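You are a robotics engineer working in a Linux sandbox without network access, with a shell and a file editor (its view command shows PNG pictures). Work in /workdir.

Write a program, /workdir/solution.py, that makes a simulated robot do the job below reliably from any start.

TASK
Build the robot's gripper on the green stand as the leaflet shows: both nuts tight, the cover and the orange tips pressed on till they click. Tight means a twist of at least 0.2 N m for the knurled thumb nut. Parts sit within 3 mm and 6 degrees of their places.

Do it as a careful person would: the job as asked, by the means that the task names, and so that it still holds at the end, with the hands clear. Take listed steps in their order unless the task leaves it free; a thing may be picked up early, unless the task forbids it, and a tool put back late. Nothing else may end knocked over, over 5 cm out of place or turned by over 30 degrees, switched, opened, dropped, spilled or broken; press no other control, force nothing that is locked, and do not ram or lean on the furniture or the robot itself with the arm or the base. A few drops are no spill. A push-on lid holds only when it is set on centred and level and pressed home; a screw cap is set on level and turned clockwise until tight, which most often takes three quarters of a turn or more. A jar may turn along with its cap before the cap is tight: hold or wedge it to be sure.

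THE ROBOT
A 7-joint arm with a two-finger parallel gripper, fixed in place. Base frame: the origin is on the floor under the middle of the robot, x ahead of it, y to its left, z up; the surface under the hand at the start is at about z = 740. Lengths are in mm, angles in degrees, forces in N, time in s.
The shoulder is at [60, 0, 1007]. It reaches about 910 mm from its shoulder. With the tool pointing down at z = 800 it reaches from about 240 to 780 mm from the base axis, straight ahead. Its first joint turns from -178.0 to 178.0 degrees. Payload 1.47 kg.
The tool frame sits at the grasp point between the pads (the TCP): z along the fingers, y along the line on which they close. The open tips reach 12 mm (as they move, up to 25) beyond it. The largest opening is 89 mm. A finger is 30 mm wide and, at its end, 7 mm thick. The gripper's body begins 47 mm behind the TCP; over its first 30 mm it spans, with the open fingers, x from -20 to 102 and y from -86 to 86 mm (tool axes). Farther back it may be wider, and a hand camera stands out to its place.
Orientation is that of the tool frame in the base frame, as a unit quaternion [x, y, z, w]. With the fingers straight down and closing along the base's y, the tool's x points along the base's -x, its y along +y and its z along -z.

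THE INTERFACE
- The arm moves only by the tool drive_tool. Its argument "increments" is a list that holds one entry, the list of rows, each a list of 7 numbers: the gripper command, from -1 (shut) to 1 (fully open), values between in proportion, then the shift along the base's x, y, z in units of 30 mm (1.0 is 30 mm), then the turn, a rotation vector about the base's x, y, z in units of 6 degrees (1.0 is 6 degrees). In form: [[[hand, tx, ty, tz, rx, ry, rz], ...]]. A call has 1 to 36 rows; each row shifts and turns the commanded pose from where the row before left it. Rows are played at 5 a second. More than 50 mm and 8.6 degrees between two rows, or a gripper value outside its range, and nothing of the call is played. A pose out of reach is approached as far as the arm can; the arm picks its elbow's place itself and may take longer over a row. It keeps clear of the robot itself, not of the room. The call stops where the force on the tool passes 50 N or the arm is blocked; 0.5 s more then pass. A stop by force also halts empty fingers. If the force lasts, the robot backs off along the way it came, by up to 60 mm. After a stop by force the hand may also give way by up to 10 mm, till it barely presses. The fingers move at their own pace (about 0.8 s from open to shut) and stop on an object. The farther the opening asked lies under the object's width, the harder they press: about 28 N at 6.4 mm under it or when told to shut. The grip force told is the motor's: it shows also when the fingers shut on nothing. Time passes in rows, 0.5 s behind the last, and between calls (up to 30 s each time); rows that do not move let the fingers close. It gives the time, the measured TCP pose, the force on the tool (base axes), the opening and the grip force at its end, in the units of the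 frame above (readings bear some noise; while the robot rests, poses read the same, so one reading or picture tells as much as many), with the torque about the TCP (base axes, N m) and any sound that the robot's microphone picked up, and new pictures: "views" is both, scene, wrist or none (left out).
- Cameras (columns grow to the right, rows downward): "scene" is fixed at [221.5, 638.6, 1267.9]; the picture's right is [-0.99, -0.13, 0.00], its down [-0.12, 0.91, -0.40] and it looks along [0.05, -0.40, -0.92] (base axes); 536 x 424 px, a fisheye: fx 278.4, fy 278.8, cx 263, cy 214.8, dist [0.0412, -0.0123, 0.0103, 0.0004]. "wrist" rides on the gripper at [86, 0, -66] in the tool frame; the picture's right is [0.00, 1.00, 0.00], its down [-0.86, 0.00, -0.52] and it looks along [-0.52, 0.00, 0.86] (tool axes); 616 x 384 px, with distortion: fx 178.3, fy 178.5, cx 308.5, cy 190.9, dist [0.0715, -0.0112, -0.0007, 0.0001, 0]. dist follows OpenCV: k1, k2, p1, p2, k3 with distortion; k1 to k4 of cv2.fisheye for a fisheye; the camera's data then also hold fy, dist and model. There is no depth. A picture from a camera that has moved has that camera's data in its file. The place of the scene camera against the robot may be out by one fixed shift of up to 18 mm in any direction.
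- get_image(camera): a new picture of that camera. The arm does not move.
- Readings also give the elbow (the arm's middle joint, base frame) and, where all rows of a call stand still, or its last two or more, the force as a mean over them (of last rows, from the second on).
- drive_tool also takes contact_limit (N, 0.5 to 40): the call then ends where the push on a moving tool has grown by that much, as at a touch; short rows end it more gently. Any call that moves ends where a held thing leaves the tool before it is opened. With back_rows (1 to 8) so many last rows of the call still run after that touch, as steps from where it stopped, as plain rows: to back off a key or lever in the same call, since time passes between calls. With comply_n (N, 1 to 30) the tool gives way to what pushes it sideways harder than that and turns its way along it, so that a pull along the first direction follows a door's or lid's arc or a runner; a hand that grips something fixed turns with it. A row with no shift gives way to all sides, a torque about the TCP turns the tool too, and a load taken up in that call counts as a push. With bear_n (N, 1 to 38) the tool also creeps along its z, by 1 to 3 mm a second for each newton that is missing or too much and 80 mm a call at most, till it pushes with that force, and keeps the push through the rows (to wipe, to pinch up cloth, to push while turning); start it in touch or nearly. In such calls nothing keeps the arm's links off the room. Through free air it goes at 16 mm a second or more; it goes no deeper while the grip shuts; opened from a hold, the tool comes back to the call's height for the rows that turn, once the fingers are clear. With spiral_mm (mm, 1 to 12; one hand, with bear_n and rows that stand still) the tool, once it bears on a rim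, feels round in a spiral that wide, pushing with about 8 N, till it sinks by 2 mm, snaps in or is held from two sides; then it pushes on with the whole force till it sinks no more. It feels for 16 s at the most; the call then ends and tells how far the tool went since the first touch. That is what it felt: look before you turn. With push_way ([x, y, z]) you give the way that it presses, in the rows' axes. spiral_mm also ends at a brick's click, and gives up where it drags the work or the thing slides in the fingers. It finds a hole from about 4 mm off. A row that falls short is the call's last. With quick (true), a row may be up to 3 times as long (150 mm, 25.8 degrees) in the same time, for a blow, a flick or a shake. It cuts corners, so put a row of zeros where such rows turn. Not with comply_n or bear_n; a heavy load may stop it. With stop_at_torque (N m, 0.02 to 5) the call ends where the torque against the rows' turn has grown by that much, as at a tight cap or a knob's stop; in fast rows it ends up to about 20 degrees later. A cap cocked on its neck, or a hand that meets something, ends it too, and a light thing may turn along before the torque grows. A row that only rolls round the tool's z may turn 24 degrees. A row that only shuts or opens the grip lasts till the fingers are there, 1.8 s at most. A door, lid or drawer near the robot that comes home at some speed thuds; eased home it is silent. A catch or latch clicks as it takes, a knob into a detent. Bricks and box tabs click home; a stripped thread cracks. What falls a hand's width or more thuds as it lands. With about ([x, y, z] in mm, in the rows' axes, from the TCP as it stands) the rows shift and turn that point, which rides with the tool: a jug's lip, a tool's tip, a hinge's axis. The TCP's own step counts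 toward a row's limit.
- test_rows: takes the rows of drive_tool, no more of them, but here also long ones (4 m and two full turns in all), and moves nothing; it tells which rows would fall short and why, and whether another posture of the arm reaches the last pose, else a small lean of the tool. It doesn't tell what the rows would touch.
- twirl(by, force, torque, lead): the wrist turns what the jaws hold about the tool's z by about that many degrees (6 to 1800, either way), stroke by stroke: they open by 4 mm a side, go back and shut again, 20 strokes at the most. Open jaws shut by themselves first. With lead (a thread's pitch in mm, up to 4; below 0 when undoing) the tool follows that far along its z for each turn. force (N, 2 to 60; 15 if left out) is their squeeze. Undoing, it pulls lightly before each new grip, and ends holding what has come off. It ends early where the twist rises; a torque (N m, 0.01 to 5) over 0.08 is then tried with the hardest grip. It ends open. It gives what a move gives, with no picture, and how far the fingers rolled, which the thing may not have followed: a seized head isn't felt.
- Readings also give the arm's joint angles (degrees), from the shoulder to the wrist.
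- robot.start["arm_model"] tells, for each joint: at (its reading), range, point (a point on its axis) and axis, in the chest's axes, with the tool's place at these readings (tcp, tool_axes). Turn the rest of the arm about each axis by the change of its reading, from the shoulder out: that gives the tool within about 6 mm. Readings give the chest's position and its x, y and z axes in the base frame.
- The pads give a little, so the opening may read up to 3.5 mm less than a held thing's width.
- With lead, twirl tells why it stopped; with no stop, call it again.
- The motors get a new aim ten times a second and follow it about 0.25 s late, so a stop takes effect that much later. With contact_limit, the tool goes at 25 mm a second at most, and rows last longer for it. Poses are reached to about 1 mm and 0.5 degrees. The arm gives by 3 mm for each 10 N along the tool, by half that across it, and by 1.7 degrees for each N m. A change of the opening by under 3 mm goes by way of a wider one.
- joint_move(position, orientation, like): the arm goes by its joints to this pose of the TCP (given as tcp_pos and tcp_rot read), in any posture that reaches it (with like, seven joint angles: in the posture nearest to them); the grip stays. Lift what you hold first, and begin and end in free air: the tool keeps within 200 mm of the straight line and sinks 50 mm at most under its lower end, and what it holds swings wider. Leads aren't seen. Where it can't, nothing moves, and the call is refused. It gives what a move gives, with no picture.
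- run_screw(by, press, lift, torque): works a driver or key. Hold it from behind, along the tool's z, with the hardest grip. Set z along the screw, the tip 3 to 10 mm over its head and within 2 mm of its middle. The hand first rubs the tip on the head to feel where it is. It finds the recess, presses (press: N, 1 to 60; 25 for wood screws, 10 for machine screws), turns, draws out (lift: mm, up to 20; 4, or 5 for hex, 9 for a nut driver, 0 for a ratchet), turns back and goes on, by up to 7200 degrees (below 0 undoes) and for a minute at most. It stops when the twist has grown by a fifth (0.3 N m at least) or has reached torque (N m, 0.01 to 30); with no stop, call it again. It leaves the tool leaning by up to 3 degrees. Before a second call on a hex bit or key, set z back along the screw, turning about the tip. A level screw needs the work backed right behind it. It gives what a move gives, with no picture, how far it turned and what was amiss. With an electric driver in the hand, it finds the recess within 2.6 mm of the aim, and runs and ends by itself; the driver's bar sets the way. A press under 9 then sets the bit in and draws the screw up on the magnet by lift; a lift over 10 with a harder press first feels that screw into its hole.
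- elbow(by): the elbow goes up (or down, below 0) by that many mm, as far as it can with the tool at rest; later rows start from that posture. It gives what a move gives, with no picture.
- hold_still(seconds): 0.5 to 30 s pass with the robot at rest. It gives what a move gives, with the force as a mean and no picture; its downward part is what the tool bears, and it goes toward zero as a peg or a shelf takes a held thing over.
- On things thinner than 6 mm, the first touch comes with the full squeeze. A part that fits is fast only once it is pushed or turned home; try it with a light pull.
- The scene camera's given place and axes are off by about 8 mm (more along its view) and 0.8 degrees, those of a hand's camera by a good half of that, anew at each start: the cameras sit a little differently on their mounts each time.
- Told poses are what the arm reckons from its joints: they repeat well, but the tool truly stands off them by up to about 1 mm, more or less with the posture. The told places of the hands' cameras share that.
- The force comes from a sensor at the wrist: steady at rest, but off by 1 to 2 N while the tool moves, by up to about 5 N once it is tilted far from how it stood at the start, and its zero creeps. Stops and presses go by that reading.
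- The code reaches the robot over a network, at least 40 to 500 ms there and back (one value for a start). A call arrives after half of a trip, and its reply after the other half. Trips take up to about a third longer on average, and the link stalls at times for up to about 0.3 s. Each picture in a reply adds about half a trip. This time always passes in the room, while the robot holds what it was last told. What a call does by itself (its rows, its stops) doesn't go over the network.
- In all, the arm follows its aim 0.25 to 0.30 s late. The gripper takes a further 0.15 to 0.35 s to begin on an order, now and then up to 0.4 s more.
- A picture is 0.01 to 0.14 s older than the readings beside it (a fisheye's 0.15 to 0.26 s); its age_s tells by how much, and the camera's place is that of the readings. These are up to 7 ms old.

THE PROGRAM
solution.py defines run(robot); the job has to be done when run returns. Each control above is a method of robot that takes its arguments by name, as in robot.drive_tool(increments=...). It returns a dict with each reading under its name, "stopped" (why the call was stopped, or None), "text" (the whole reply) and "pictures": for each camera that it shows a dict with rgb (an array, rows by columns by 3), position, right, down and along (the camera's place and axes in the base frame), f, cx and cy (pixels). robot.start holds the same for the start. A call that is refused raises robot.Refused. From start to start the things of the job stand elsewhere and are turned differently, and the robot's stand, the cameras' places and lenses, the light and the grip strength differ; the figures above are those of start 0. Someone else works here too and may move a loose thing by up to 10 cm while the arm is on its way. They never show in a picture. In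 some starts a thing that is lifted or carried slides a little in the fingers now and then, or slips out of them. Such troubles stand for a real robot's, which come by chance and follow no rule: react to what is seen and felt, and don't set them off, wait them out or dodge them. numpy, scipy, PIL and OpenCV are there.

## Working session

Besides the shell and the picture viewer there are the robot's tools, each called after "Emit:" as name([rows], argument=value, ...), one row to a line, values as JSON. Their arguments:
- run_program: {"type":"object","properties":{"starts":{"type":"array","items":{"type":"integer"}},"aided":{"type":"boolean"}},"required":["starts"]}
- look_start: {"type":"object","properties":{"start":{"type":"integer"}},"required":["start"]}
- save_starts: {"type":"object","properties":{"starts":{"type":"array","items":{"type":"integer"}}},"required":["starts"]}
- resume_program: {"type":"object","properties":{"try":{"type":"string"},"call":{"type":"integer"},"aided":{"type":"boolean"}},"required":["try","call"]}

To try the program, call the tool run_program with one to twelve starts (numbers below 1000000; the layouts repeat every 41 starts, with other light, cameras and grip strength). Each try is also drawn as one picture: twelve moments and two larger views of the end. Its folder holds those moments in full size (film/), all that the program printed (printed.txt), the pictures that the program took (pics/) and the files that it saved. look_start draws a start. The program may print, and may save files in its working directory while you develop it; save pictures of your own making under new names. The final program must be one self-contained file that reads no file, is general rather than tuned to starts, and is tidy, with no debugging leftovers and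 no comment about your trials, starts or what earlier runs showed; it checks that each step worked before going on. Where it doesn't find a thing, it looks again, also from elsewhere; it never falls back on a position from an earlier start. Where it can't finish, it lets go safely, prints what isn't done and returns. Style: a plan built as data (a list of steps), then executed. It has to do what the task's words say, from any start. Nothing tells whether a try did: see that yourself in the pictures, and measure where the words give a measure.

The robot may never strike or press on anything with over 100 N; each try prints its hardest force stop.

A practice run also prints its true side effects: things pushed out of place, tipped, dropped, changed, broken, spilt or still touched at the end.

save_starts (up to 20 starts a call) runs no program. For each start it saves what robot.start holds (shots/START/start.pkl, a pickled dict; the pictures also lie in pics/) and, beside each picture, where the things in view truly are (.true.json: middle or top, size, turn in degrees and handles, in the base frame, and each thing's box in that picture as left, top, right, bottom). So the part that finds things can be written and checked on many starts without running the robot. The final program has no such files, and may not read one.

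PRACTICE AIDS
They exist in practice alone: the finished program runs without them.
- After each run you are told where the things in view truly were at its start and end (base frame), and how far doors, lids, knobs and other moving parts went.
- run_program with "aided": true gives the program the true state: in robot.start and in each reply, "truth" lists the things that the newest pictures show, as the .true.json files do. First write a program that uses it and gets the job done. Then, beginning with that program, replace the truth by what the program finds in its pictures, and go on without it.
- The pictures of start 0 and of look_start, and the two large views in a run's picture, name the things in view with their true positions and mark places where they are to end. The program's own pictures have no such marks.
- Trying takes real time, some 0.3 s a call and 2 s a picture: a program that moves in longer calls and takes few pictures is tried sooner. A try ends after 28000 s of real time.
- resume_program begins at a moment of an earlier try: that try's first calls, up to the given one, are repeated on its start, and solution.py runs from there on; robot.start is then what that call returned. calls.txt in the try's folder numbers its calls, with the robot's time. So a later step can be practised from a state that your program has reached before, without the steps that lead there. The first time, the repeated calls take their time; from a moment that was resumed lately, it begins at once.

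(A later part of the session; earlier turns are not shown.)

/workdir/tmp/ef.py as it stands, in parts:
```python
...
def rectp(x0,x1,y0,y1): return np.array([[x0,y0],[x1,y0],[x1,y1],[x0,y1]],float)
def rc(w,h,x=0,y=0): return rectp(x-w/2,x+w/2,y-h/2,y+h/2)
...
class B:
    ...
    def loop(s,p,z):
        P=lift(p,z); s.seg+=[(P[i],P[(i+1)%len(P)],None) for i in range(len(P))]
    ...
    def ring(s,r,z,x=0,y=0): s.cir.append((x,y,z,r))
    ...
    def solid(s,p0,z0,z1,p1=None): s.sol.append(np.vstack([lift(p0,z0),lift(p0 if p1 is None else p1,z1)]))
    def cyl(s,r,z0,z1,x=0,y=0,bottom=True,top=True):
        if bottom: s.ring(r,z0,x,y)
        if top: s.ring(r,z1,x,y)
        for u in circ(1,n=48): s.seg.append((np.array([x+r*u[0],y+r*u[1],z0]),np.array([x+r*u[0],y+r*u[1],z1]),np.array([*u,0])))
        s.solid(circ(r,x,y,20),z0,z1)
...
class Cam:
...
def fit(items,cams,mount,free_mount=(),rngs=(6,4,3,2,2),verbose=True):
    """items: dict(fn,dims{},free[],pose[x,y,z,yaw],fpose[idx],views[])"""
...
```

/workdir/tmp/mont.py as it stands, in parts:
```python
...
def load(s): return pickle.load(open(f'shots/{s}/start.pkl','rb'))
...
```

Emit:
run_program(starts=[24], aided=true)

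```text
start 24: the program ran to its end; ended at 64 s after 59 calls; force stops 0; side effects: none; picture: runs/007_start24/film.png
truly, at the start (base frame, mm): brass centring ring middle [520.0, 317.0, 754.0], turned 45.0 degrees; steel dowel pin middle [465.0, 247.0, 762.0], turned 35.0 degrees; steel dowel pin middle [492.0, 208.0, 762.0], turned 35.0 degrees; black gripper housing middle [381.0, 232.0, 764.0], turned -90.0 degrees; brass pinion middle [397.0, 54.0, 747.0], turned 66.0 degrees; toothed steel jaw middle [399.0, -44.0, 762.0], turned 80.0 degrees; aluminium gripper finger middle [333.0, -298.0, 771.0], turned -79.0 degrees; toothed steel jaw middle [553.0, -146.0, 762.0], turned 14.0 degrees; aluminium gripper finger middle [623.0, -300.0, 771.0], turned -57.0 degrees; blue gripper cover middle [440.0, -278.0, 756.0], turned -91.0 degrees; knurled thumb nut middle [360.0, 99.0, 758.0], turned -8.0 degrees; orange grip tip middle [468.0, -176.0, 751.0], turned 179.0 degrees; knurled thumb nut middle [333.0, -63.0, 758.0], turned -130.0 degrees; orange grip tip middle [373.0, -175.0, 751.0], turned -32.0 degrees; cover rest middle [440.0, -278.0, 746.0], turned -91.0 degrees; gripper leaflet middle [733.0, 13.0, 873.0], turned -91.0 degrees
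truly, at the end (base frame, mm): brass centring ring middle [520.0, 317.0, 754.0], turned 45.0 degrees; steel dowel pin middle [465.0, 247.0, 762.0], turned 35.0 degrees; steel dowel pin middle [492.0, 208.0, 762.0], turned 35.0 degrees; black gripper housing middle [381.0, 232.0, 764.0], turned -90.0 degrees; brass pinion middle [397.0, 54.0, 747.0], turned 66.0 degrees; toothed steel jaw middle [399.0, -44.0, 762.0], turned 80.0 degrees; aluminium gripper finger middle [333.0, -298.0, 771.0], turned -79.0 degrees; toothed steel jaw middle [553.0, -146.0, 762.0], turned 14.0 degrees; aluminium gripper finger middle [623.0, -300.0, 771.0], turned -57.0 degrees; blue gripper cover middle [440.0, -278.0, 756.0], turned -91.0 degrees; knurled thumb nut middle [360.0, 99.0, 758.0], turned -8.0 degrees; orange grip tip middle [468.0, -176.0, 751.0], turned 179.0 degrees; knurled thumb nut middle [333.0, -63.0, 758.0], turned -130.0 degrees; orange grip tip middle [373.0, -175.0, 751.0], turned -32.0 degrees; gripper leaflet middle [733.0, 13.0, 873.0], turned -91.0 degrees; dowel block middle [479.0, 228.0, 748.0], turned -55.0 degrees
27.9, 52.9, -10.3] 
+.3rz 26.5 [581.6, 82.4, 850.7] [-0.34, -0.11, 0.69] [0.3, -0.2, 0.2] 88.7 0.1 [55.6, 28.7, -51.7, 111.7, 27.8, 52.9, -10.7] 
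+.3rz 27.2 [581.6, 82.4, 850.8] [-0.34, -0.11, 0.69] [0.2, 0.0, 0.0] 88.7 0.1 [55.6, 28.7, -51.7, 111.7, 27.8, 52.9, -10.7] 
corr 28.2 [589.8, 70.1, 850.3] [0.23, 0.11, 0.23] [-0.2, 0.1, 0.3] 88.7 0.0  
corr 29.0 [589.9, 70.0, 849.9] [-0.34, -0.11, 0.23] [0.1, -0.1, 0.0] 88.7 0.1  
corr 29.8 [590.1, 69.8, 850.2] [0.23, 0.11, -0.34] [0.0, -0.1, 0.3] 88.7 0.0  
corr 30.6 [590.2, 69.8, 850.2] [0.23, 0.11, 0.34] [-0.1, 0.1, 0.1] 88.7 0.2  
corr 31.4 [590.4, 70.0, 849.2] [-0.34, -0.23, -0.34] [-0.2, 0.1, 0.1] 88.7 0.1  
-5z 32.1 [590.4, 69.7, 845.0] [-0.34, -0.23, -0.34] [0.1, 0.0, 0.5] 88.7 0.2  
-5z 32.9 [589.5, 69.5, 839.2] [-0.34, -0.11, -0.23] [-0.1, 0.2, 0.4] 88.7 0.0  
-5z 33.7 [590.0, 70.0, 834.9] [-0.34, -0.23, -0.23] [-0.1, 0.2, 0.4] 88.7 0.0  
-5z 34.5 [589.7, 70.0, 829.7] [-0.34, -0.11, -0.34] [-0.2, -0.1, 0.0] 88.7 0.1  
-5z 35.3 [589.5, 69.9, 824.6] [-0.34, -0.11, -0.34] [0.0, 0.0, 0.1] 88.7 0.0  
-5z 36.1 [590.0, 70.1, 819.4] [-0.34, -0.11, -0.34] [-0.1, 0.0, 0.1] 88.7 0.0  
g 0.25 38.2 [589.7, 70.1, 785.2] [0.23, -0.11, 0.23] [0.0, 0.3, 0.1] 56.1 0.1  
touch 41.5 [590.3, 70.2, 763.2] [0.0, -0.34, 0.23] [-1.0, 0.2, 0.5] 56.1 0.2  stopped in row 13: the force o
zero 42.6 [590.3, 70.3, 763.2] [0.0, -0.34, 0.23] [-1.2, 0.2, 0.0] 56.1 0.1  
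g -0.4 44.8 [589.4, 70.0, 785.2] [0.11, 0.23, 0.11] [-0.4, 0.1, 0.2] 26.7 0.0  
touch 47.7 [589.7, 69.5, 765.2] [0.11, 0.23, -0.0] [-0.3, 0.1, 0.4] 26.7 0.1  stopped in row 12: the force o
zero 48.9 [589.7, 69.5, 765.2] [0.11, 0.23, 0.11] [0.0, 0.2, 0.6] 26.7 0.0  
g -1 51.0 [589.9, 70.0, 785.2] [0.11, -0.11, -0.11] [-0.4, 0.0, 0.0] 0.0 22.6  
touch 54.1 [589.8, 70.6, 764.5] [0.11, 0.0, -0.11] [-0.2, 0.3, 0.3] 0.0 22.4  stopped in row 13: the force o
zero 55.3 [589.8, 70.6, 764.5] [0.11, -0.11, -0.11] [-0.3, 0.4, 0.2] 0.0 22.3  
bear10 57.5 [589.8, 70.5, 764.4] [0.23, 0.0, -0.11] [-5.4, 0.4, 10.8] 0.0 22.4  
bear25 59.6 [589.9, 70.5, 764.4] [0.23, 0.0, -0.11] [-11.5, 0.4, 23.4] 0.0 22.7  
up2 60.4 [589.6, 70.3, 764.4] [0.34, 0.0, -0.11] [-9.8, 0.3, 19.9] 0.0 23.3  
up2 61.2 [589.6, 70.3, 764.4] [0.34, 0.0, -0.11] [-9.2, 0.2, 18.0] 0.0 22.2  
up2 62.0 [589.6, 70.3, 764.4] [0.34, 0.0, -0.11] [-7.0, 0.0, 14.0] 0.0 22.3  
up2 62.8 [589.6, 70.3, 764.4] [0.34, 0.0, -0.11] [-4.8, 0.3, 9.8] 0.0 22.9  
up30 63.6 [589.5, 71.1, 791.3] [0.34, 0.0, -0.11] [-0.3, 0.5, 0.0] 0.0 22.4
```

```bash
cd /workdir; head -n 36 $(ls -d runs/* | tail -1)/printed.txt
```

```text
go 6.0 [580.1, 80.7, 850.9] [-0.11, -0.23, -0.0] [0.1, -0.3, 0.2] 88.7 0.1  
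zero 6.8 [580.1, 80.6, 850.8] [-0.23, -0.11, 0.23] [-0.2, 0.0, -0.2] 88.7 0.0  
zero 7.5 [580.1, 80.5, 850.8] [-0.23, -0.11, 0.23] [-0.1, -0.1, 0.0] 88.7 0.0  
+.3x 8.3 [580.1, 80.5, 850.7] [-0.23, -0.11, 0.23] [-0.3, 0.0, 0.1] 88.7 0.2 [55.9, 28.5, -52.1, 112.0, 27.9, 52.8, -10.4] 
+.3x 9.1 [580.1, 80.5, 850.8] [-0.23, -0.11, 0.23] [-0.3, -0.1, 0.0] 88.7 0.0 [55.9, 28.5, -52.1, 112.0, 27.9, 52.8, -10.4] 
+.3x 9.9 [581.1, 80.8, 850.7] [-0.23, -0.11, 0.23] [-0.1, 0.0, 0.1] 88.7 0.1 [55.7, 28.7, -51.9, 111.8, 28.0, 52.9, -10.4] 
+.3x 10.7 [581.1, 80.9, 850.7] [-0.23, -0.11, 0.23] [-0.3, -0.1, 0.1] 88.7 0.1 [55.7, 28.7, -51.9, 111.8, 28.0, 52.9, -10.4] 
+.3x 11.5 [581.5, 80.3, 850.9] [-0.23, -0.11, 0.23] [-0.4, 0.2, 0.2] 88.7 0.1 [55.6, 28.8, -51.9, 111.7, 28.0, 52.9, -10.5] 
+.3x 12.3 [582.3, 80.3, 850.8] [-0.23, -0.11, 0.23] [-0.2, 0.2, 0.0] 88.7 0.1 [55.4, 28.9, -51.8, 111.5, 28.1, 53.0, -10.5] 
+.3x 13.1 [582.3, 80.4, 850.8] [-0.23, -0.11, 0.23] [-0.3, 0.1, 0.0] 88.7 0.0 [55.4, 28.9, -51.8, 111.5, 28.1, 53.0, -10.5] 
+.3x 13.8 [582.3, 80.4, 850.8] [-0.23, -0.11, 0.23] [-0.4, 0.1, -0.1] 88.7 0.1 [55.4, 28.9, -51.8, 111.5, 28.1, 53.0, -10.5] 
+.3x 14.6 [582.3, 80.4, 850.8] [-0.23, -0.11, 0.23] [-0.3, 0.2, 0.2] 88.7 0.1 [55.4, 28.9, -51.8, 111.5, 28.1, 53.0, -10.5] 
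+.3x 15.4 [583.2, 81.0, 850.9] [-0.23, -0.11, 0.23] [-0.2, 0.3, 0.0] 88.7 0.1 [55.3, 29.1, -51.7, 111.2, 28.1, 53.1, -10.5] 
+-.3x 16.2 [583.2, 81.0, 850.9] [-0.23, -0.11, 0.23] [-0.1, 0.1, 0.1] 88.7 0.0 [55.3, 29.1, -51.7, 111.2, 28.1, 53.1, -10.5] 
+-.3x 17.0 [582.3, 80.8, 850.7] [-0.23, -0.11, 0.23] [-0.6, 0.2, 0.0] 88.7 0.0 [55.4, 28.9, -51.8, 111.5, 28.0, 53.0, -10.5] 
+-.3x 17.8 [582.3, 80.8, 850.7] [-0.23, -0.11, 0.23] [-0.5, 0.3, 0.0] 88.7 0.0 [55.4, 28.9, -51.8, 111.5, 28.0, 53.0, -10.5] 
+-.3x 18.6 [582.3, 80.8, 850.7] [-0.23, -0.11, 0.23] [-0.6, 0.2, -0.1] 88.7 0.1 [55.4, 28.9, -51.8, 111.5, 28.0, 53.0, -10.5] 
+-.3x 19.4 [582.3, 80.8, 850.7] [-0.23, -0.11, 0.23] [-0.5, 0.1, -0.3] 88.7 0.1 [55.4, 28.9, -51.8, 111.5, 28.0, 53.0, -10.5] 
+-.3x 20.2 [581.5, 80.2, 850.6] [-0.23, -0.11, 0.23] [-0.3, -0.1, 0.2] 88.7 0.1 [55.5, 28.7, -51.9, 111.7, 27.9, 52.9, -10.5] 
+.3y 20.9 [581.1, 81.2, 850.6] [-0.23, -0.11, 0.23] [-0.3, 0.0, 0.2] 88.7 0.0 [55.7, 28.7, -51.9, 111.8, 27.9, 52.9, -10.4] 
+.3y 21.7 [581.1, 81.1, 850.6] [-0.23, -0.11, 0.23] [-0.1, 0.0, 0.1] 88.7 0.0 [55.7, 28.7, -51.9, 111.8, 27.9, 52.9, -10.4] 
+.3y 22.5 [581.1, 81.1, 850.6] [-0.23, -0.11, 0.23] [-0.2, 0.0, 0.2] 88.7 0.1 [55.7, 28.7, -51.9, 111.8, 27.9, 52.9, -10.4] 
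+.3y 23.3 [582.1, 81.5, 850.6] [-0.23, -0.11, 0.23] [-0.1, -0.2, 0.2] 88.7 0.0 [55.5, 28.8, -51.8, 111.6, 28.0, 53.0, -10.4] 
+.3y 24.1 [581.6, 82.5, 850.8] [-0.23, -0.11, 0.23] [-0.1, 0.0, 0.1] 88.7 0.1 [55.7, 28.8, -51.8, 111.7, 27.9, 52.9, -10.3] 
+.3y 24.9 [581.6, 82.4, 850.8] [-0.23, -0.11, 0.23] [0.1, 0.1, 0.4] 88.7 0.1 [55.7, 28.8, -51.8, 111.7, 27.9, 52.9, -10.3] 
+.3rz 25.7 [581.6, 82.4, 850.8] [-0.23, -0.11, 0.23] [0.1, -0.1, 0.1] 88.7 0.1 [55.7, 28.8, -51.8, 111.6, 27.9, 52.9, -10.3] 
+.3rz 26.5 [581.6, 82.4, 850.7] [-0.34, -0.11, 0.69] [0.3, -0.2, 0.2] 88.7 0.1 [55.6, 28.7, -51.7, 111.7, 27.8, 52.9, -10.7] 
+.3rz 27.2 [581.6, 82.4, 850.8] [-0.34, -0.11, 0.69] [0.2, 0.0, 0.0] 88.7 0.1 [55.6, 28.7, -51.7, 111.7, 27.8, 52.9, -10.7] 
corr 28.2 [589.8, 70.1, 850.3] [0.23, 0.11, 0.23] [-0.2, 0.1, 0.3] 88.7 0.0  
corr 29.0 [589.9, 70.0, 849.9] [-0.34, -0.11, 0.23] [0.1, -0.1, 0.0] 88.7 0.1  
corr 29.8 [590.1, 69.8, 850.2] [0.23, 0.11, -0.34] [0.0, -0.1, 0.3] 88.7 0.0  
corr 30.6 [590.2, 69.8, 850.2] [0.23, 0.11, 0.34] [-0.1, 0.1, 0.1] 88.7 0.2  
corr 31.4 [590.4, 70.0, 849.2] [-0.34, -0.23, -0.34] [-0.2, 0.1, 0.1] 88.7 0.1  
-5z 32.1 [590.4, 69.7, 845.0] [-0.34, -0.23, -0.34] [0.1, 0.0, 0.5] 88.7 0.2  
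-5z 32.9 [589.5, 69.5, 839.2] [-0.34, -0.11, -0.23] [-0.1, 0.2, 0.4] 88.7 0.0  
-5z 33.7 [590.0, 70.0, 834.9] [-0.34, -0.23, -0.23] [-0.1, 0.2, 0.4] 88.7 0.0  
```

```bash
cd /workdir; cat > tmp/proto.py <<'E'
import numpy as np, cv2, pickle, os, sys, time
from scipy.spatial.transform import Rotation as Rot
def down(yaw): return Rot.from_euler('z',yaw,degrees=True)*Rot.from_quat([0,1,0,0])
def ext(w): return 12+np.sqrt(55**2-(w/2-9)**2)-42.04
def G(w): return float(np.clip(w/44.5-1,-1,1))
class A:
    def __init__(s,robot,g=None):
        s.r=robot; s.last=robot.start; s.g=G(s.last['grip_width']) if s.last['finger_force']<5 else -1; s.ap=s.p; s.aR=s.R; s.n=0
        x=s.R.apply([-1,0,0]); y=np.degrees(np.arctan2(x[1],x[0])); az=np.degrees(np.arctan2(s.p[1],s.p[0]-60)); want=az-180-s.last['joint angles'][6]
        s.yaw=y+360*round((want-y)/360)
    @property
    def p(s): return np.array(s.last['tcp_pos'],float)
    @property
    def R(s): return Rot.from_quat(s.last['tcp_rot'])
    def log(s,tag):
        r=s.last; extra=[l for l in r['text'].split('\n') if not l.startswith(('time','tcp_','wrist_f','ft_t','grip_w','finger_f','joint','elbow','chest','mean f','stops so'))]
        print('%-8s'%tag,r['time'],r['tcp_pos'],np.round((s.R*down(s.yaw).inv()).as_rotvec(degrees=True),1).tolist(),'F',r['wrist_force'],'Tz',r['ft_torque'][2],'w',r['grip_width'],r['finger_force'],' | '.join(e[:230] for e in extra))
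    def rows(s,rs,**k):
        s.last=s.r.drive_tool(increments=[[[float(x) for x in r] for r in rs]],**k); return s.last
    def still(s,n=2,**k): return s.rows([[s.g,0,0,0,0,0,0]]*n,**k)
    def go(s,p,yaw=None,step=40,rs=8,**k):
        p=np.array(p,float); yaw=s.yaw if yaw is None else yaw
        n=int(max(1,np.ceil(max(np.linalg.norm(p-s.ap)/step,abs(yaw-s.yaw)/rs)))); rows=[]; p0=s.ap; y0=s.yaw
        for i in range(1,n+1):
            q=p0+(p-p0)*i/n; R=down(y0+(yaw-y0)*i/n); rows.append([s.g,*((q-s.ap)/30),*((R*s.aR.inv()).as_rotvec(degrees=True)/6)]); s.ap=q; s.aR=R
        s.yaw=yaw
        while rows:
            s.rows(rows[:36],**k); rows=rows[36:]
            if s.last['stopped']: s.ap=np.array([*s.ap[:2],s.p[2]]) if 'contact_limit' in k else s.p; return False
        return True
    def sync(s):
        if np.linalg.norm(s.p-s.ap)>1.3: s.ap=s.p
        if (s.R*s.aR.inv()).magnitude()>0.015: s.aR=s.R
    def exact(s,p):
        s.go(p,step=15); s.sync()
        for i in range(4):
            e=np.array(p)-s.p
            if np.linalg.norm(e[:2])<0.35: break
            s.go(s.ap+e*[1,1,0.5])
    def grip(s,w): s.g=G(w); s.still(1)
    def up(s,z,step=20): 
        s.go([*s.ap[:2],s.ap[2]+z-s.p[2]],step=step); s.sync()
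    def shot(s,name,show=()):
        s.still(2,views='wrist'); d=dict(s.last['pictures']['wrist'])
        for k in ('tcp_pos','tcp_rot','grip_width','joint angles','truth'): d[k]=s.last.get(k)
        pickle.dump(d,open(f'{name}.pkl','wb'))
        for t in s.last.get('truth') or []:
            if any(k in t['name'] for k in show): print('   T',t['name'],t['centre'],t['yaw'],t['tilt'],t['foot_top_z'])
ST=np.array([488.27,18.47]); 
def stand(x,y=0): return ST+[y,-x]
def pick(a,xy,z0,yaw,w,tips,zs=880):
    a.up(max(zs,a.p[2])); a.g=G(w+20); a.go([*xy,zs],yaw); a.sync(); a.go([*xy,z0+tips+ext(w)+8]); a.exact([*xy,z0+tips+ext(w)]); a.log('at'); a.grip(0); a.still(2); a.log('gripped')
    off=a.R.inv().apply(np.array([*xy,z0])-a.p); off[1]=0; a.off=off
    a.up(a.p[2]+20,8); a.log('lifted'); a.up(zs); return off
def above(a,xy,z,yaw,zs=None):
    p=np.array([*xy,z])-down(yaw).apply(a.off); a.go([*p[:2],zs or a.ap[2]],yaw); a.sync(); a.go(p+[0,0,8]); a.exact(p); a.log('above')
def foot(a): return np.round(a.p+a.R.apply(a.off)-[*ST,740],1).tolist()
def lower(a,d,lim=4,step=2):
    r=a.go(a.ap-[0,0,d],step=step,contact_limit=lim); a.log('lower'); print('    foot',foot(a)); return r
def bear(a,f,n=6,**k):
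    a.still(n,bear_n=f,**k); a.log('bear%d'%f); print('    foot',foot(a))
def release(a,w,zs=880):
    a.grip(w+10); a.log('opened'); a.up(zs)
E
cat tmp/proto.py > solution.py; cat >> solution.py <<'E'
def run(robot):
    a=A(robot)
    for k,(xy,x) in enumerate([((464.4,246.9),-35.8),((491.9,207.8),35.8)]):
        pick(a,xy,745,-145,12,18); above(a,stand(x),773,-90); a.shot(f'd{k}',['dowel pin']); lower(a,22); bear(a,10); bear(a,20); release(a,12); a.shot(f'e{k}',['dowel pin'])
    pick(a,(519.4,316.2),740,-180,28,17); above(a,stand(0),773,-90); a.shot('r0',['ring']); lower(a,22); bear(a,10); bear(a,20); release(a,28); a.shot('r1',['ring'])
    pick(a,(380.66,231.04),740,-90,56,15); above(a,stand(0),793,-90); a.shot('h0',['housing']); lower(a,27); bear(a,10); bear(a,20); release(a,56); a.shot('h1',['housing'])
E
```

```text
(no output)
```

Emit:
run_program(starts=[24], aided=true)

```text
start 24: the program ran to its end; ended at 124 s after 94 calls; force stops 1, the hardest at 50 N; side effects: none; picture: runs/008_start24/film.png
truly, at the start (base frame, mm): brass centring ring middle [520.0, 317.0, 754.0], turned 45.0 degrees; steel dowel pin middle [465.0, 247.0, 762.0], turned 35.0 degrees; steel dowel pin middle [492.0, 208.0, 762.0], turned 35.0 degrees; black gripper housing middle [381.0, 232.0, 764.0], turned -90.0 degrees; brass pinion middle [397.0, 54.0, 747.0], turned 66.0 degrees; toothed steel jaw middle [399.0, -44.0, 762.0], turned 80.0 degrees; aluminium gripper finger middle [333.0, -298.0, 771.0], turned -79.0 degrees; toothed steel jaw middle [553.0, -146.0, 762.0], turned 14.0 degrees; aluminium gripper finger middle [623.0, -300.0, 771.0], turned -57.0 degrees; blue gripper cover middle [440.0, -278.0, 756.0], turned -91.0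 degrees; knurled thumb nut middle [360.0, 99.0, 758.0], turned -8.0 degrees; orange grip tip middle [468.0, -176.0, 751.0], turned 179.0 degrees; knurled thumb nut middle [333.0, -63.0, 758.0], turned -130.0 degrees; orange grip tip middle [373.0, -175.0, 751.0], turned -32.0 degrees; cover rest middle [440.0, -278.0, 746.0], turned -91.0 degrees; gripper leaflet middle [733.0, 13.0, 873.0], turned -91.0 degrees
truly, at the end (base frame, mm): brass centring ring middle [489.0, 19.0, 770.0], turned 135.0 degrees; steel dowel pin middle [489.0, 55.0, 773.0], turned 78.0 degrees; steel dowel pin middle [489.0, -17.0, 773.0], turned 92.0 degrees; black gripper housing middle [418.0, 49.0, 773.0], turned -88.0 degrees; brass pinion middle [364.0, 54.0, 747.0], turned 70.0 degrees; toothed steel jaw middle [391.0, -48.0, 762.0], turned 95.0 degrees; aluminium gripper finger middle [333.0, -298.0, 771.0], turned -79.0 degrees; toothed steel jaw middle [553.0, -146.0, 762.0], turned 14.0 degrees; aluminium gripper finger middle [623.0, -300.0, 771.0], turned -57.0 degrees; blue gripper cover middle [440.0, -278.0, 756.0], turned -91.0 degrees; knurled thumb nut middle [360.0, 99.0, 758.0], turned -8.0 degrees; orange grip tip middle [468.0, -176.0, 751.0], turned 179.0 degrees; knurled thumb nut middle [333.0, -63.0, 758.0], turned -130.0 degrees; orange grip tip middle [373.0, -175.0, 751.0], turned -32.0 degrees; gripper leaflet middle [733.0, 13.0, 873.0], turned -91.0 degrees; dowel block middle [479.0, 228.0, 748.0], turned -55.0 degrees
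0] 90.0 0 [756.0, 790.0]
at       70.0 [519.7, 316.2, 781.7] [0.1, -0.2, -0.0] F [-0.7, 0.0, 0.1] Tz 0.0 w 47.7 0.0 
gripped  72.4 [519.5, 316.3, 781.5] [0.1, -0.2, 0.1] F [-0.7, 0.2, 0.0] Tz 0.0 w 27.9 28.0 
lifted   73.6 [519.6, 316.1, 802.0] [0.1, -0.2, -0.0] F [-0.3, 0.4, -0.8] Tz -0.01 w 27.9 28.3 
above    79.9 [488.2, 18.7, 814.7] [0.2, 0.0, -0.0] F [-0.1, 0.1, -0.6] Tz 0.0 w 27.9 28.1 
   T brass centring ring [488.0, 19.0, 787.0] 135.0 0 [773.0, 801.0]
lower    83.5 [488.7, 18.2, 797.6] [0.2, 0.0, -0.1] F [0.1, 0.2, 0.5] Tz 0.0 w 27.9 28.2 stopped in row 11: the force on the tool changed by as much as was asked; the commanded pose now lies on the row's line, as far along as the tool got
    foot [0.4, -0.4, 16.1]
bear10   85.3 [489.0, 18.2, 797.6] [0.2, -0.1, -0.2] F [-0.6, -0.7, 6.6] Tz 0.01 w 27.9 27.8 
    foot [0.8, -0.4, 16.1]
bear20   87.1 [489.4, 18.8, 795.2] [0.3, 0.0, -0.2] F [-7.7, 0.8, 20.0] Tz 0.0 w 27.9 28.0 
    foot [1.1, 0.3, 13.7]
opened   88.5 [489.1, 19.0, 795.2] [0.2, 0.0, -0.0] F [-0.3, 0.6, -0.1] Tz 0.0 w 38.1 0.0 
   T brass centring ring [489.0, 19.0, 770.0] 135.0 0 [756.0, 784.0]
at       100.2 [380.9, 230.6, 776.1] [0.1, 0.4, -0.2] F [-4.6, 1.2, 7.4] Tz -0.04 w 78.1 4.8 
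gripped  103.3 [382.6, 230.6, 776.6] [0.2, -0.2, 0.2] F [-2.0, -0.8, 7.6] Tz 0.11 w 45.0 20.3 
lifted   104.7 [381.8, 229.9, 794.6] [0.2, 0.0, 0.3] F [-0.7, -2.6, 5.5] Tz 0.13 w 19.2 27.7 stopped in row 3: the held thing left the tool; the commanded pose is now the measured one
above    113.8 [491.3, 18.1, 838.6] [0.3, -1.0, -0.4] F [-1.3, 0.1, -1.4] Tz -0.02 w 5.9 28.0 stopped in row 1: the force on the tool passed its limit at 50 N (the readings are from after the stop); the commanded pose is now the measured one
   T black gripper housing [467.0, 54.0, 813.0] -90.0 8 [776.0, 851.0]
lower    115.9 [491.3, 16.9, 838.7] [0.1, -1.1, -0.3] F [-0.9, -0.3, -4.2] Tz -0.01 w 5.9 27.4 stopped in row 3: the force on the tool changed by as much as was asked; the commanded pose now lies on the row's line, as far along as the tool got
    foot [3.7, -1.2, 62.1]
bear10   117.7 [492.0, 16.3, 838.3] [0.5, -1.0, -0.5] F [-4.4, -1.9, 5.5] Tz -0.02 w 5.9 27.6 
    foot [4.4, -1.6, 61.7]
bear20   119.5 [492.8, 16.1, 837.9] [0.6, -0.9, -0.5] F [-6.9, -1.7, 14.3] Tz -0.03 w 5.9 27.7 
    foot [5.1, -1.7, 61.3]
opened   121.9 [491.7, 15.6, 838.1] [1.1, -0.6, -0.6] F [-2.3, 1.8, -0.3] Tz -0.01 w 66.7 1.1 
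   T black gripper housing [418.0, 49.0, 773.0] -88.0 21 [739.0, 807.0]
```

```bash
cd /workdir; d=$(ls -d runs/* | tail -1); head -n 42 $d/printed.txt | cut -c1-250; tail -n 2 $d/calls.txt
```

```text
at       10.5 [464.5, 246.5, 787.9] [0.2, 0.1, 0.2] F [-0.2, 0.1, 0.1] Tz 0.0 w 32.5 0.0 
gripped  12.9 [464.5, 246.5, 787.9] [0.2, 0.1, 0.2] F [-0.2, -0.3, 0.2] Tz 0.0 w 12.1 27.3 
lifted   14.1 [464.3, 247.0, 807.8] [0.2, 0.1, 0.2] F [0.0, 0.2, -0.5] Tz 0.0 w 12.1 27.5 
above    20.8 [488.3, 54.0, 816.0] [-0.2, -0.0, 0.2] F [-0.2, 0.0, -0.2] Tz 0.01 w 12.1 28.2 
   T steel dowel pin [488.0, 55.0, 790.0] 74.0 0 [773.0, 807.0]
lower    24.6 [488.7, 54.1, 798.9] [-0.2, -0.0, 0.2] F [0.4, 0.1, 0.8] Tz 0.0 w 12.1 27.3 stopped in row 11: the force on the tool changed by as much as was asked; the commanded pose now lies on the row's line, as far along as the tool got
    foot [0.4, 35.6, 16.0]
bear10   26.4 [489.2, 54.1, 798.8] [-0.2, -0.0, 0.2] F [-2.4, 0.2, 9.4] Tz 0.01 w 12.1 28.1 
    foot [0.9, 35.6, 15.9]
bear20   28.1 [489.4, 54.1, 795.5] [0.2, 0.0, 0.1] F [-7.0, -0.9, 18.2] Tz -0.02 w 12.1 27.9 
    foot [1.1, 35.8, 12.6]
opened   29.8 [489.2, 54.1, 795.4] [0.2, 0.0, 0.1] F [-0.1, 0.1, 0.3] Tz 0.0 w 21.7 0.1 
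   T steel dowel pin [489.0, 55.0, 773.0] 75.0 0 [756.0, 790.0]
at       40.3 [491.9, 208.4, 787.1] [0.2, -0.2, 0.1] F [-0.5, 0.2, 0.4] Tz -0.01 w 31.6 0.0 
gripped  42.9 [491.9, 208.3, 787.1] [0.1, -0.2, 0.1] F [-0.3, 0.0, 0.3] Tz -0.01 w 12.1 27.7 
lifted   44.1 [491.4, 207.6, 807.8] [0.1, -0.2, 0.1] F [-0.1, 0.6, -0.2] Tz 0.0 w 12.1 27.4 
above    52.4 [487.9, -17.7, 815.6] [-0.2, -0.1, -0.1] F [-0.1, -0.1, -0.1] Tz -0.01 w 12.1 28.0 
   T steel dowel pin [489.0, 55.0, 773.0] 75.0 0 [756.0, 790.0]
   T steel dowel pin [488.0, -17.0, 790.0] 90.0 1 [773.0, 807.0]
lower    56.1 [488.5, -17.3, 798.1] [-0.2, -0.1, -0.1] F [-0.1, 0.3, 0.7] Tz 0.0 w 12.1 28.1 stopped in row 11: the force on the tool changed by as much as was asked; the commanded pose now lies on the row's line, as far along as the tool got
    foot [0.3, -36.4, 16.0]
bear10   57.9 [489.0, -17.3, 798.0] [-0.1, -0.2, -0.1] F [-2.7, 0.7, 9.9] Tz -0.01 w 12.1 28.0 
    foot [0.9, -36.3, 15.9]
bear20   59.9 [489.3, -17.2, 795.0] [0.1, -0.1, -0.1] F [-7.4, 1.3, 20.4] Tz 0.01 w 12.1 27.8 
    foot [1.1, -36.1, 12.9]
opened   61.6 [489.1, -17.1, 795.1] [0.0, -0.2, -0.1] F [-0.2, 0.1, 0.2] Tz 0.0 w 21.7 0.0 
   T steel dowel pin [489.0, 55.0, 773.0] 75.0 0 [756.0, 790.0]
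   T steel dowel pin [489.0, -17.0, 773.0] 90.0 0 [756.0, 790.0]
at       70.0 [519.7, 316.2, 781.7] [0.1, -0.2, -0.0] F [-0.7, 0.0, 0.1] Tz 0.0 w 47.7 0.0 
gripped  72.4 [519.5, 316.3, 781.5] [0.1, -0.2, 0.1] F [-0.7, 0.2, 0.0] Tz 0.0 w 27.9 28.0 
lifted   73.6 [519.6, 316.1, 802.0] [0.1, -0.2, -0.0] F [-0.3, 0.4, -0.8] Tz -0.01 w 27.9 28.3 
above    79.9 [488.2, 18.7, 814.7] [0.2, 0.0, -0.0] F [-0.1, 0.1, -0.6] Tz 0.0 w 27.9 28.1 
   T brass centring ring [488.0, 19.0, 787.0] 135.0 0 [773.0, 801.0]
lower    83.5 [488.7, 18.2, 797.6] [0.2, 0.0, -0.1] F [0.1, 0.2, 0.5] Tz 0.0 w 27.9 28.2 stopped in row 11: the force on the tool changed by as much as was asked; the commanded pose now lies on the row's line, as far along as the tool got
    foot [0.4, -0.4, 16.1]
bear10   85.3 [489.0, 18.2, 797.6] [0.2, -0.1, -0.2] F [-0.6, -0.7, 6.6] Tz 0.01 w 27.9 27.8 
    foot [0.8, -0.4, 16.1]
bear20   87.1 [489.4, 18.8, 795.2] [0.3, 0.0, -0.2] F [-7.7, 0.8, 20.0] Tz 0.0 w 27.9 28.0 
    foot [1.1, 0.3, 13.7]
opened   88.5 [489.1, 19.0, 795.2] [0.2, 0.0, -0.0] F [-0.3, 0.6, -0.1] Tz 0.0 w 38.1 0.0 
   T brass centring ring [489.0, 19.0, 770.0] 135.0 0 [756.0, 784.0]
at       100.2 [380.9, 230.6, 776.1] [0.1, 0.4, -0.2] F [-4.6, 1.2, 7.4] Tz -0.04 w 78.1 4.8 
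93 123.1 s drive_tool
94 124.1 s drive_tool
```

```bash
cd /workdir; python3 -c "
import pickle
for n in ['d0','e0','d1','e1','r0','r1','h0']:
    d=pickle.load(open(f'runs/008_start24/{n}.pkl','rb')); print(n,[(t['name'][:14],t['centre'],t['yaw']) for t in d['truth'] if 'housing' in t['name'] or 'block' in t['name']])
"; sed -n 58,84p runs/008_start24/calls.txt | tr '\n' ';'; ls runs/008_start24/film
```

```text
d0 [('black gripper ', [381.0, 232.0, 764.0], -90.0), ('dowel block', [479.0, 228.0, 748.0], -55.0)]
e0 [('black gripper ', [381.0, 232.0, 764.0], -90.0), ('dowel block', [479.0, 228.0, 748.0], -55.0)]
d1 [('black gripper ', [381.0, 232.0, 764.0], -90.0), ('dowel block', [479.0, 228.0, 748.0], -55.0)]
e1 [('black gripper ', [381.0, 232.0, 764.0], -90.0), ('dowel block', [479.0, 228.0, 748.0], -55.0)]
r0 [('black gripper ', [381.0, 232.0, 764.0], -90.0), ('dowel block', [479.0, 228.0, 748.0], -55.0)]
r1 [('black gripper ', [381.0, 232.0, 764.0], -90.0), ('dowel block', [479.0, 228.0, 748.0], -55.0)]
h0 [('black gripper ', [467.0, 54.0, 813.0], -90.0), ('dowel block', [479.0, 228.0, 748.0], -55.0)]
58 75.0 s drive_tool;59 77.9 s drive_tool;60 79.1 s drive_tool;61 79.9 s drive_tool;62 80.9 s drive_tool;63 83.5 s drive_tool;64 85.3 s drive_tool;65 87.1 s drive_tool;66 88.5 s drive_tool;67 90.1 s drive_tool;68 91.1 s drive_tool;69 91.9 s drive_tool;70 94.5 s drive_tool;71 95.7 s drive_tool;72 96.5 s drive_tool;73 97.3 s drive_tool;74 98.6 s drive_tool;75 99.4 s drive_tool;76 100.2 s drive_tool;77 102.3 s drive_tool;78 103.3 s drive_tool;79 104.7 s drive_tool;80 107.1 s drive_tool;81 108.9 s drive_tool;82 109.7 s drive_tool;83 110.5 s drive_tool;84 111.3 s drive_tool;00_0s.png
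01_11s.png
02_25s.png
03_35s.png
04_45s.png
05_56s.png
06_68s.png
07_79s.png
08_91s.png
09_102s.png
10_115s.png
11_124s.png
```

View /workdir/runs/008_start24/film.png

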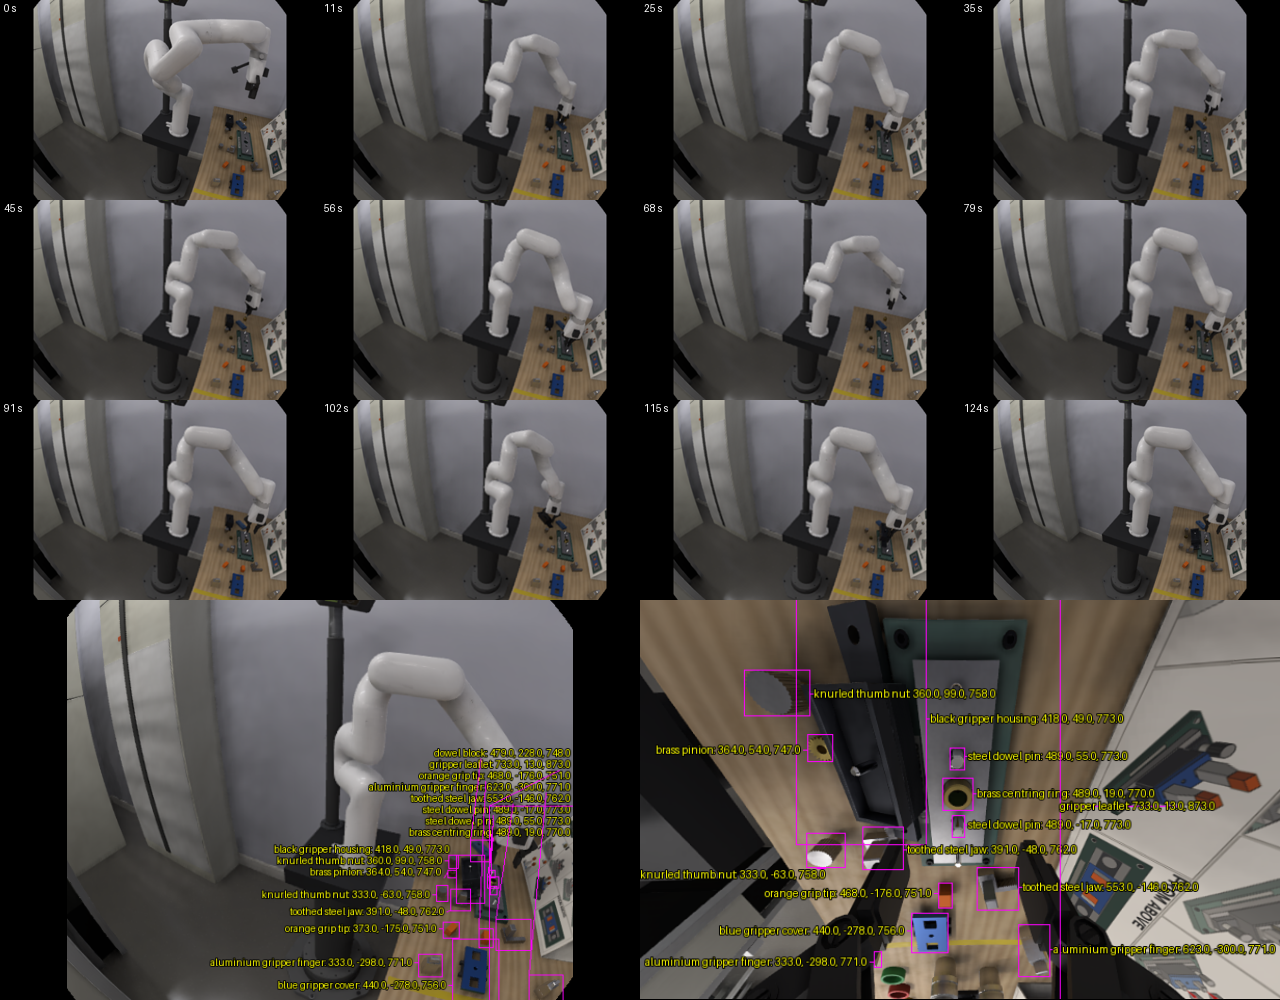

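```bash
cd /workdir; cat tmp/proto.py > solution.py; cat >> solution.py <<'E'
def run(robot):
    a=A(robot); a.log('start'); a.shot('a',['housing'])
    a.go([380.66,231.04,880],-90); a.log('over'); a.shot('b',['housing'])
    a.go([380.66,231.04,850],-90); a.log('over'); a.shot('c',['housing'])
    a.go([380.66,231.04,820],-90); a.log('over'); a.shot('d',['housing'])
    a.r.hold_still(seconds=3); a.shot('e',['housing'])
E
```

```text
(no output)
```

Emit:
resume_program(try="runs/008_start24", call=69, aided=true)

```text
start 24: the program ran to its end; ended at 104 s after 9 calls; force stops 0; side effects: none; picture: runs/009_start24/film.png
truly, at the start (base frame, mm): brass centring ring middle [520.0, 317.0, 754.0], turned 45.0 degrees; steel dowel pin middle [465.0, 247.0, 762.0], turned 35.0 degrees; steel dowel pin middle [492.0, 208.0, 762.0], turned 35.0 degrees; black gripper housing middle [381.0, 232.0, 764.0], turned -90.0 degrees; brass pinion middle [397.0, 54.0, 747.0], turned 66.0 degrees; toothed steel jaw middle [399.0, -44.0, 762.0], turned 80.0 degrees; aluminium gripper finger middle [333.0, -298.0, 771.0], turned -79.0 degrees; toothed steel jaw middle [553.0, -146.0, 762.0], turned 14.0 degrees; aluminium gripper finger middle [623.0, -300.0, 771.0], turned -57.0 degrees; blue gripper cover middle [440.0, -278.0, 756.0], turned -91.0 degrees; knurled thumb nut middle [360.0, 99.0, 758.0], turned -8.0 degrees; orange grip tip middle [468.0, -176.0, 751.0], turned 179.0 degrees; knurled thumb nut middle [333.0, -63.0, 758.0], turned -130.0 degrees; orange grip tip middle [373.0, -175.0, 751.0], turned -32.0 degrees; cover rest middle [440.0, -278.0, 746.0], turned -91.0 degrees; gripper leaflet middle [733.0, 13.0, 873.0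], turned -91.0 degrees
truly, at the end (base frame, mm): brass centring ring middle [489.0, 19.0, 770.0], turned 135.0 degrees; steel dowel pin middle [489.0, 55.0, 773.0], turned 75.0 degrees; steel dowel pin middle [489.0, -17.0, 773.0], turned 90.0 degrees; black gripper housing middle [317.0, 299.0, 764.0], turned -92.0 degrees; brass pinion middle [397.0, 54.0, 747.0], turned 66.0 degrees; toothed steel jaw middle [399.0, -44.0, 762.0], turned 80.0 degrees; aluminium gripper finger middle [333.0, -298.0, 771.0], turned -79.0 degrees; toothed steel jaw middle [553.0, -146.0, 762.0], turned 14.0 degrees; aluminium gripper finger middle [623.0, -300.0, 771.0], turned -57.0 degrees; blue gripper cover middle [440.0, -278.0, 756.0], turned -91.0 degrees; knurled thumb nut middle [360.0, 99.0, 758.0], turned -8.0 degrees; orange grip tip middle [468.0, -176.0, 751.0], turned 179.0 degrees; knurled thumb nut middle [333.0, -63.0, 758.0], turned -130.0 degrees; orange grip tip middle [373.0, -175.0, 751.0], turned -32.0 degrees; dowel block middle [479.0, 228.0, 748.0], turned -55.0 degrees; gripper leaflet middle [733.0, 13.0, 873.0], turned -91.0 degrees
start    91.9 [488.4, 18.1, 880.6] [0.3, -0.2, -0.0] F [-0.3, 0.3, 0.0] Tz -0.01 w 38.4 0.1 
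   T black gripper housing [381.0, 232.0, 764.0] -90.0 0 [740.0, 787.0]
over     94.8 [379.5, 231.9, 879.3] [-0.6, 0.2, -0.2] F [-0.4, 0.1, 0.1] Tz 0.0 w 38.4 0.0 
   T black gripper housing [381.0, 232.0, 764.0] -90.0 0 [740.0, 787.0]
over     96.6 [380.2, 231.1, 849.4] [-0.5, 0.3, -0.3] F [-0.3, 0.2, -0.2] Tz 0.0 w 38.4 0.2 
   T black gripper housing [317.0, 299.0, 764.0] -92.0 0 [740.0, 787.0]
over     98.5 [379.9, 231.3, 819.2] [-0.5, 0.3, -0.2] F [-0.7, 0.1, -0.1] Tz 0.0 w 38.4 0.1 
   T black gripper housing [317.0, 299.0, 764.0] -92.0 0 [740.0, 787.0]
   T black gripper housing [317.0, 299.0, 764.0] -92.0 0 [740.0, 787.0]
```

```bash
cd /workdir; cat > tmp/models.py <<'E'
import sys; sys.path.insert(0,'/workdir/tmp')
from ef import *
def m_housing():
    b=B(); L,W,h,l,w,fl=114,56,40,104,44,26; b.ext(rc(L,W),0,h,solid=False); b.loop(rc(l,w),h); b.loop(rc(l,w),fl); b.solid(rc(L,W),0,fl)
    for k in (-1,1):
        b.solid(rectp(-L/2,L/2,k*w/2,k*W/2),0,h); b.solid(rectp(k*l/2,k*L/2,-W/2,W/2),0,h)
        b.ext(rectp(k*L/2,k*100,-16,16),0,10); b.ring(4.7,10,k*85)
    b.cyl(4,fl,45,bottom=False); return b
def m_ring():
    b=B(); b.cyl(14,0,26.8); b.ring(9,28); return b
def m_pinion():
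    b=B(); b.cyl(9.4,0,13); b.ring(4.1,13); return b
def m_nut():
    b=B(); b.cyl(12.75,16,36); b.cyl(7.8,0,16,top=False); return b
def m_dowel():
    b=B(); b.cyl(6,12,32,bottom=False); b.ring(4.6,34); return b
def m_jaw():
    b=B(); y=21.3
    b.ext(np.array([[50,-y],[50,-10.3],[12,-10.3],[12,y],[-12,y],[-12,-y]]),0,13,solid=False); b.solid(rectp(-12,50,-y,-10.3),0,13); b.solid(rectp(-12,12,-y,y),0,13)
    b.ext(rc(16,20),13,42); b.loop(rc(13,17),43.5); b.solid(rc(16,20),42,43.5,rc(13,17)); return b
def m_finger():
    b=B(); b.ext(rc(26,30),0,26,top=False); b.ext(rc(26,30),26,47,rectp(-3,13,-15,15),bottom=False); b.ext(rc(8,20,6),47,60.8); b.loop(rc(5.6,17.6,6),62); b.solid(rc(8,20,6),60.8,62,rc(5.6,17.6,6)); return b
def m_cover():
    b=B(); b.ext(rc(114,56),0,8); b.loop(rc(25.2,21.2,36),8); b.loop(rc(25.2,21.2,-36),8); b.ring(4.5,8); return b
def m_tip():
    b=B(); b.ext(rc(18,30),0,22); return b
MOUNT=np.load('/workdir/tmp/mount24.npy')
def quick(pic,fn,pose,fpose=(0,1,3),rngs=(5,3,2,2)):
    it=dict(fn=fn,dims={},free=[],pose=np.array(pose,float),fpose=fpose,views=['v'])
    fit([it],{'v':Cam(pic)},MOUNT.copy(),rngs=rngs,verbose=False); return it['pose']
E
cat >> tmp/proto.py <<'E'
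sys.path.insert(0,'/workdir/tmp')
import models as M
def vpick(a,name,fn,xy,z0,dyaw,yaw0,w,tips,top,zs=880,roundp=False,shift=0):
    a.up(max(zs,a.p[2])); a.g=G(w+20); pose=np.array([*xy,z0,0.]); 
    for i in range(3):
        a.go([*pose[:2],zs],yaw0); a.sync(); a.go([*pose[:2],z0+top+ext(w)+12]); a.shot(f'{name[:4]}{a.n}'); a.n+=1
        t=min([t for t in a.last['truth'] if name in t['name']],key=lambda t:np.hypot(*(np.array(t['centre'][:2])-xy)))
        c=np.array(t['centre'][:2])+shift*np.array([np.cos(np.radians(t['yaw'])),np.sin(np.radians(t['yaw']))])
        new=M.quick(a.last['pictures']['wrist'],fn,[*c,z0,t['yaw']],(0,1) if roundp else (0,1,3)); print('  seen',np.round(new,1),c,t['yaw'])
        d=np.linalg.norm(new[:2]-pose[:2]); pose=new
        if d<6: break
    yaw=yaw0 if roundp else pose[3]+dyaw+360*round((yaw0-pose[3]-dyaw)/360)
    xy=pose[:2]; a.go([*xy,a.ap[2]],yaw); a.go([*xy,z0+tips+ext(w)+8]); a.exact([*xy,z0+tips+ext(w)]); a.log('at'); a.grip(0); a.still(2); a.log('gripped')
    off=a.R.inv().apply(np.array([*xy,z0])-a.p); off[1]=0; a.off=off; print('  off',off.round(1).tolist())
    a.up(a.p[2]+20,8); a.log('lifted'); a.up(zs)
E
cat tmp/proto.py > solution.py; cat >> solution.py <<'E'
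def run(robot):
    a=A(robot)
    vpick(a,'housing',M.m_housing,(317,299),740,0,-92,56,15,47)
    above(a,stand(0),793,-90); a.shot('h0',['housing']); lower(a,27); bear(a,10); release(a,56); a.shot('h1',['housing'])
    vpick(a,'nut',M.m_nut,(360,99),740,0,-180,26,23,36,roundp=True)
    above(a,stand(-85),792,-90); a.shot('n0',['nut']); lower(a,14); bear(a,5); a.shot('n1',['nut'])
E
```

```text
(no output)
```

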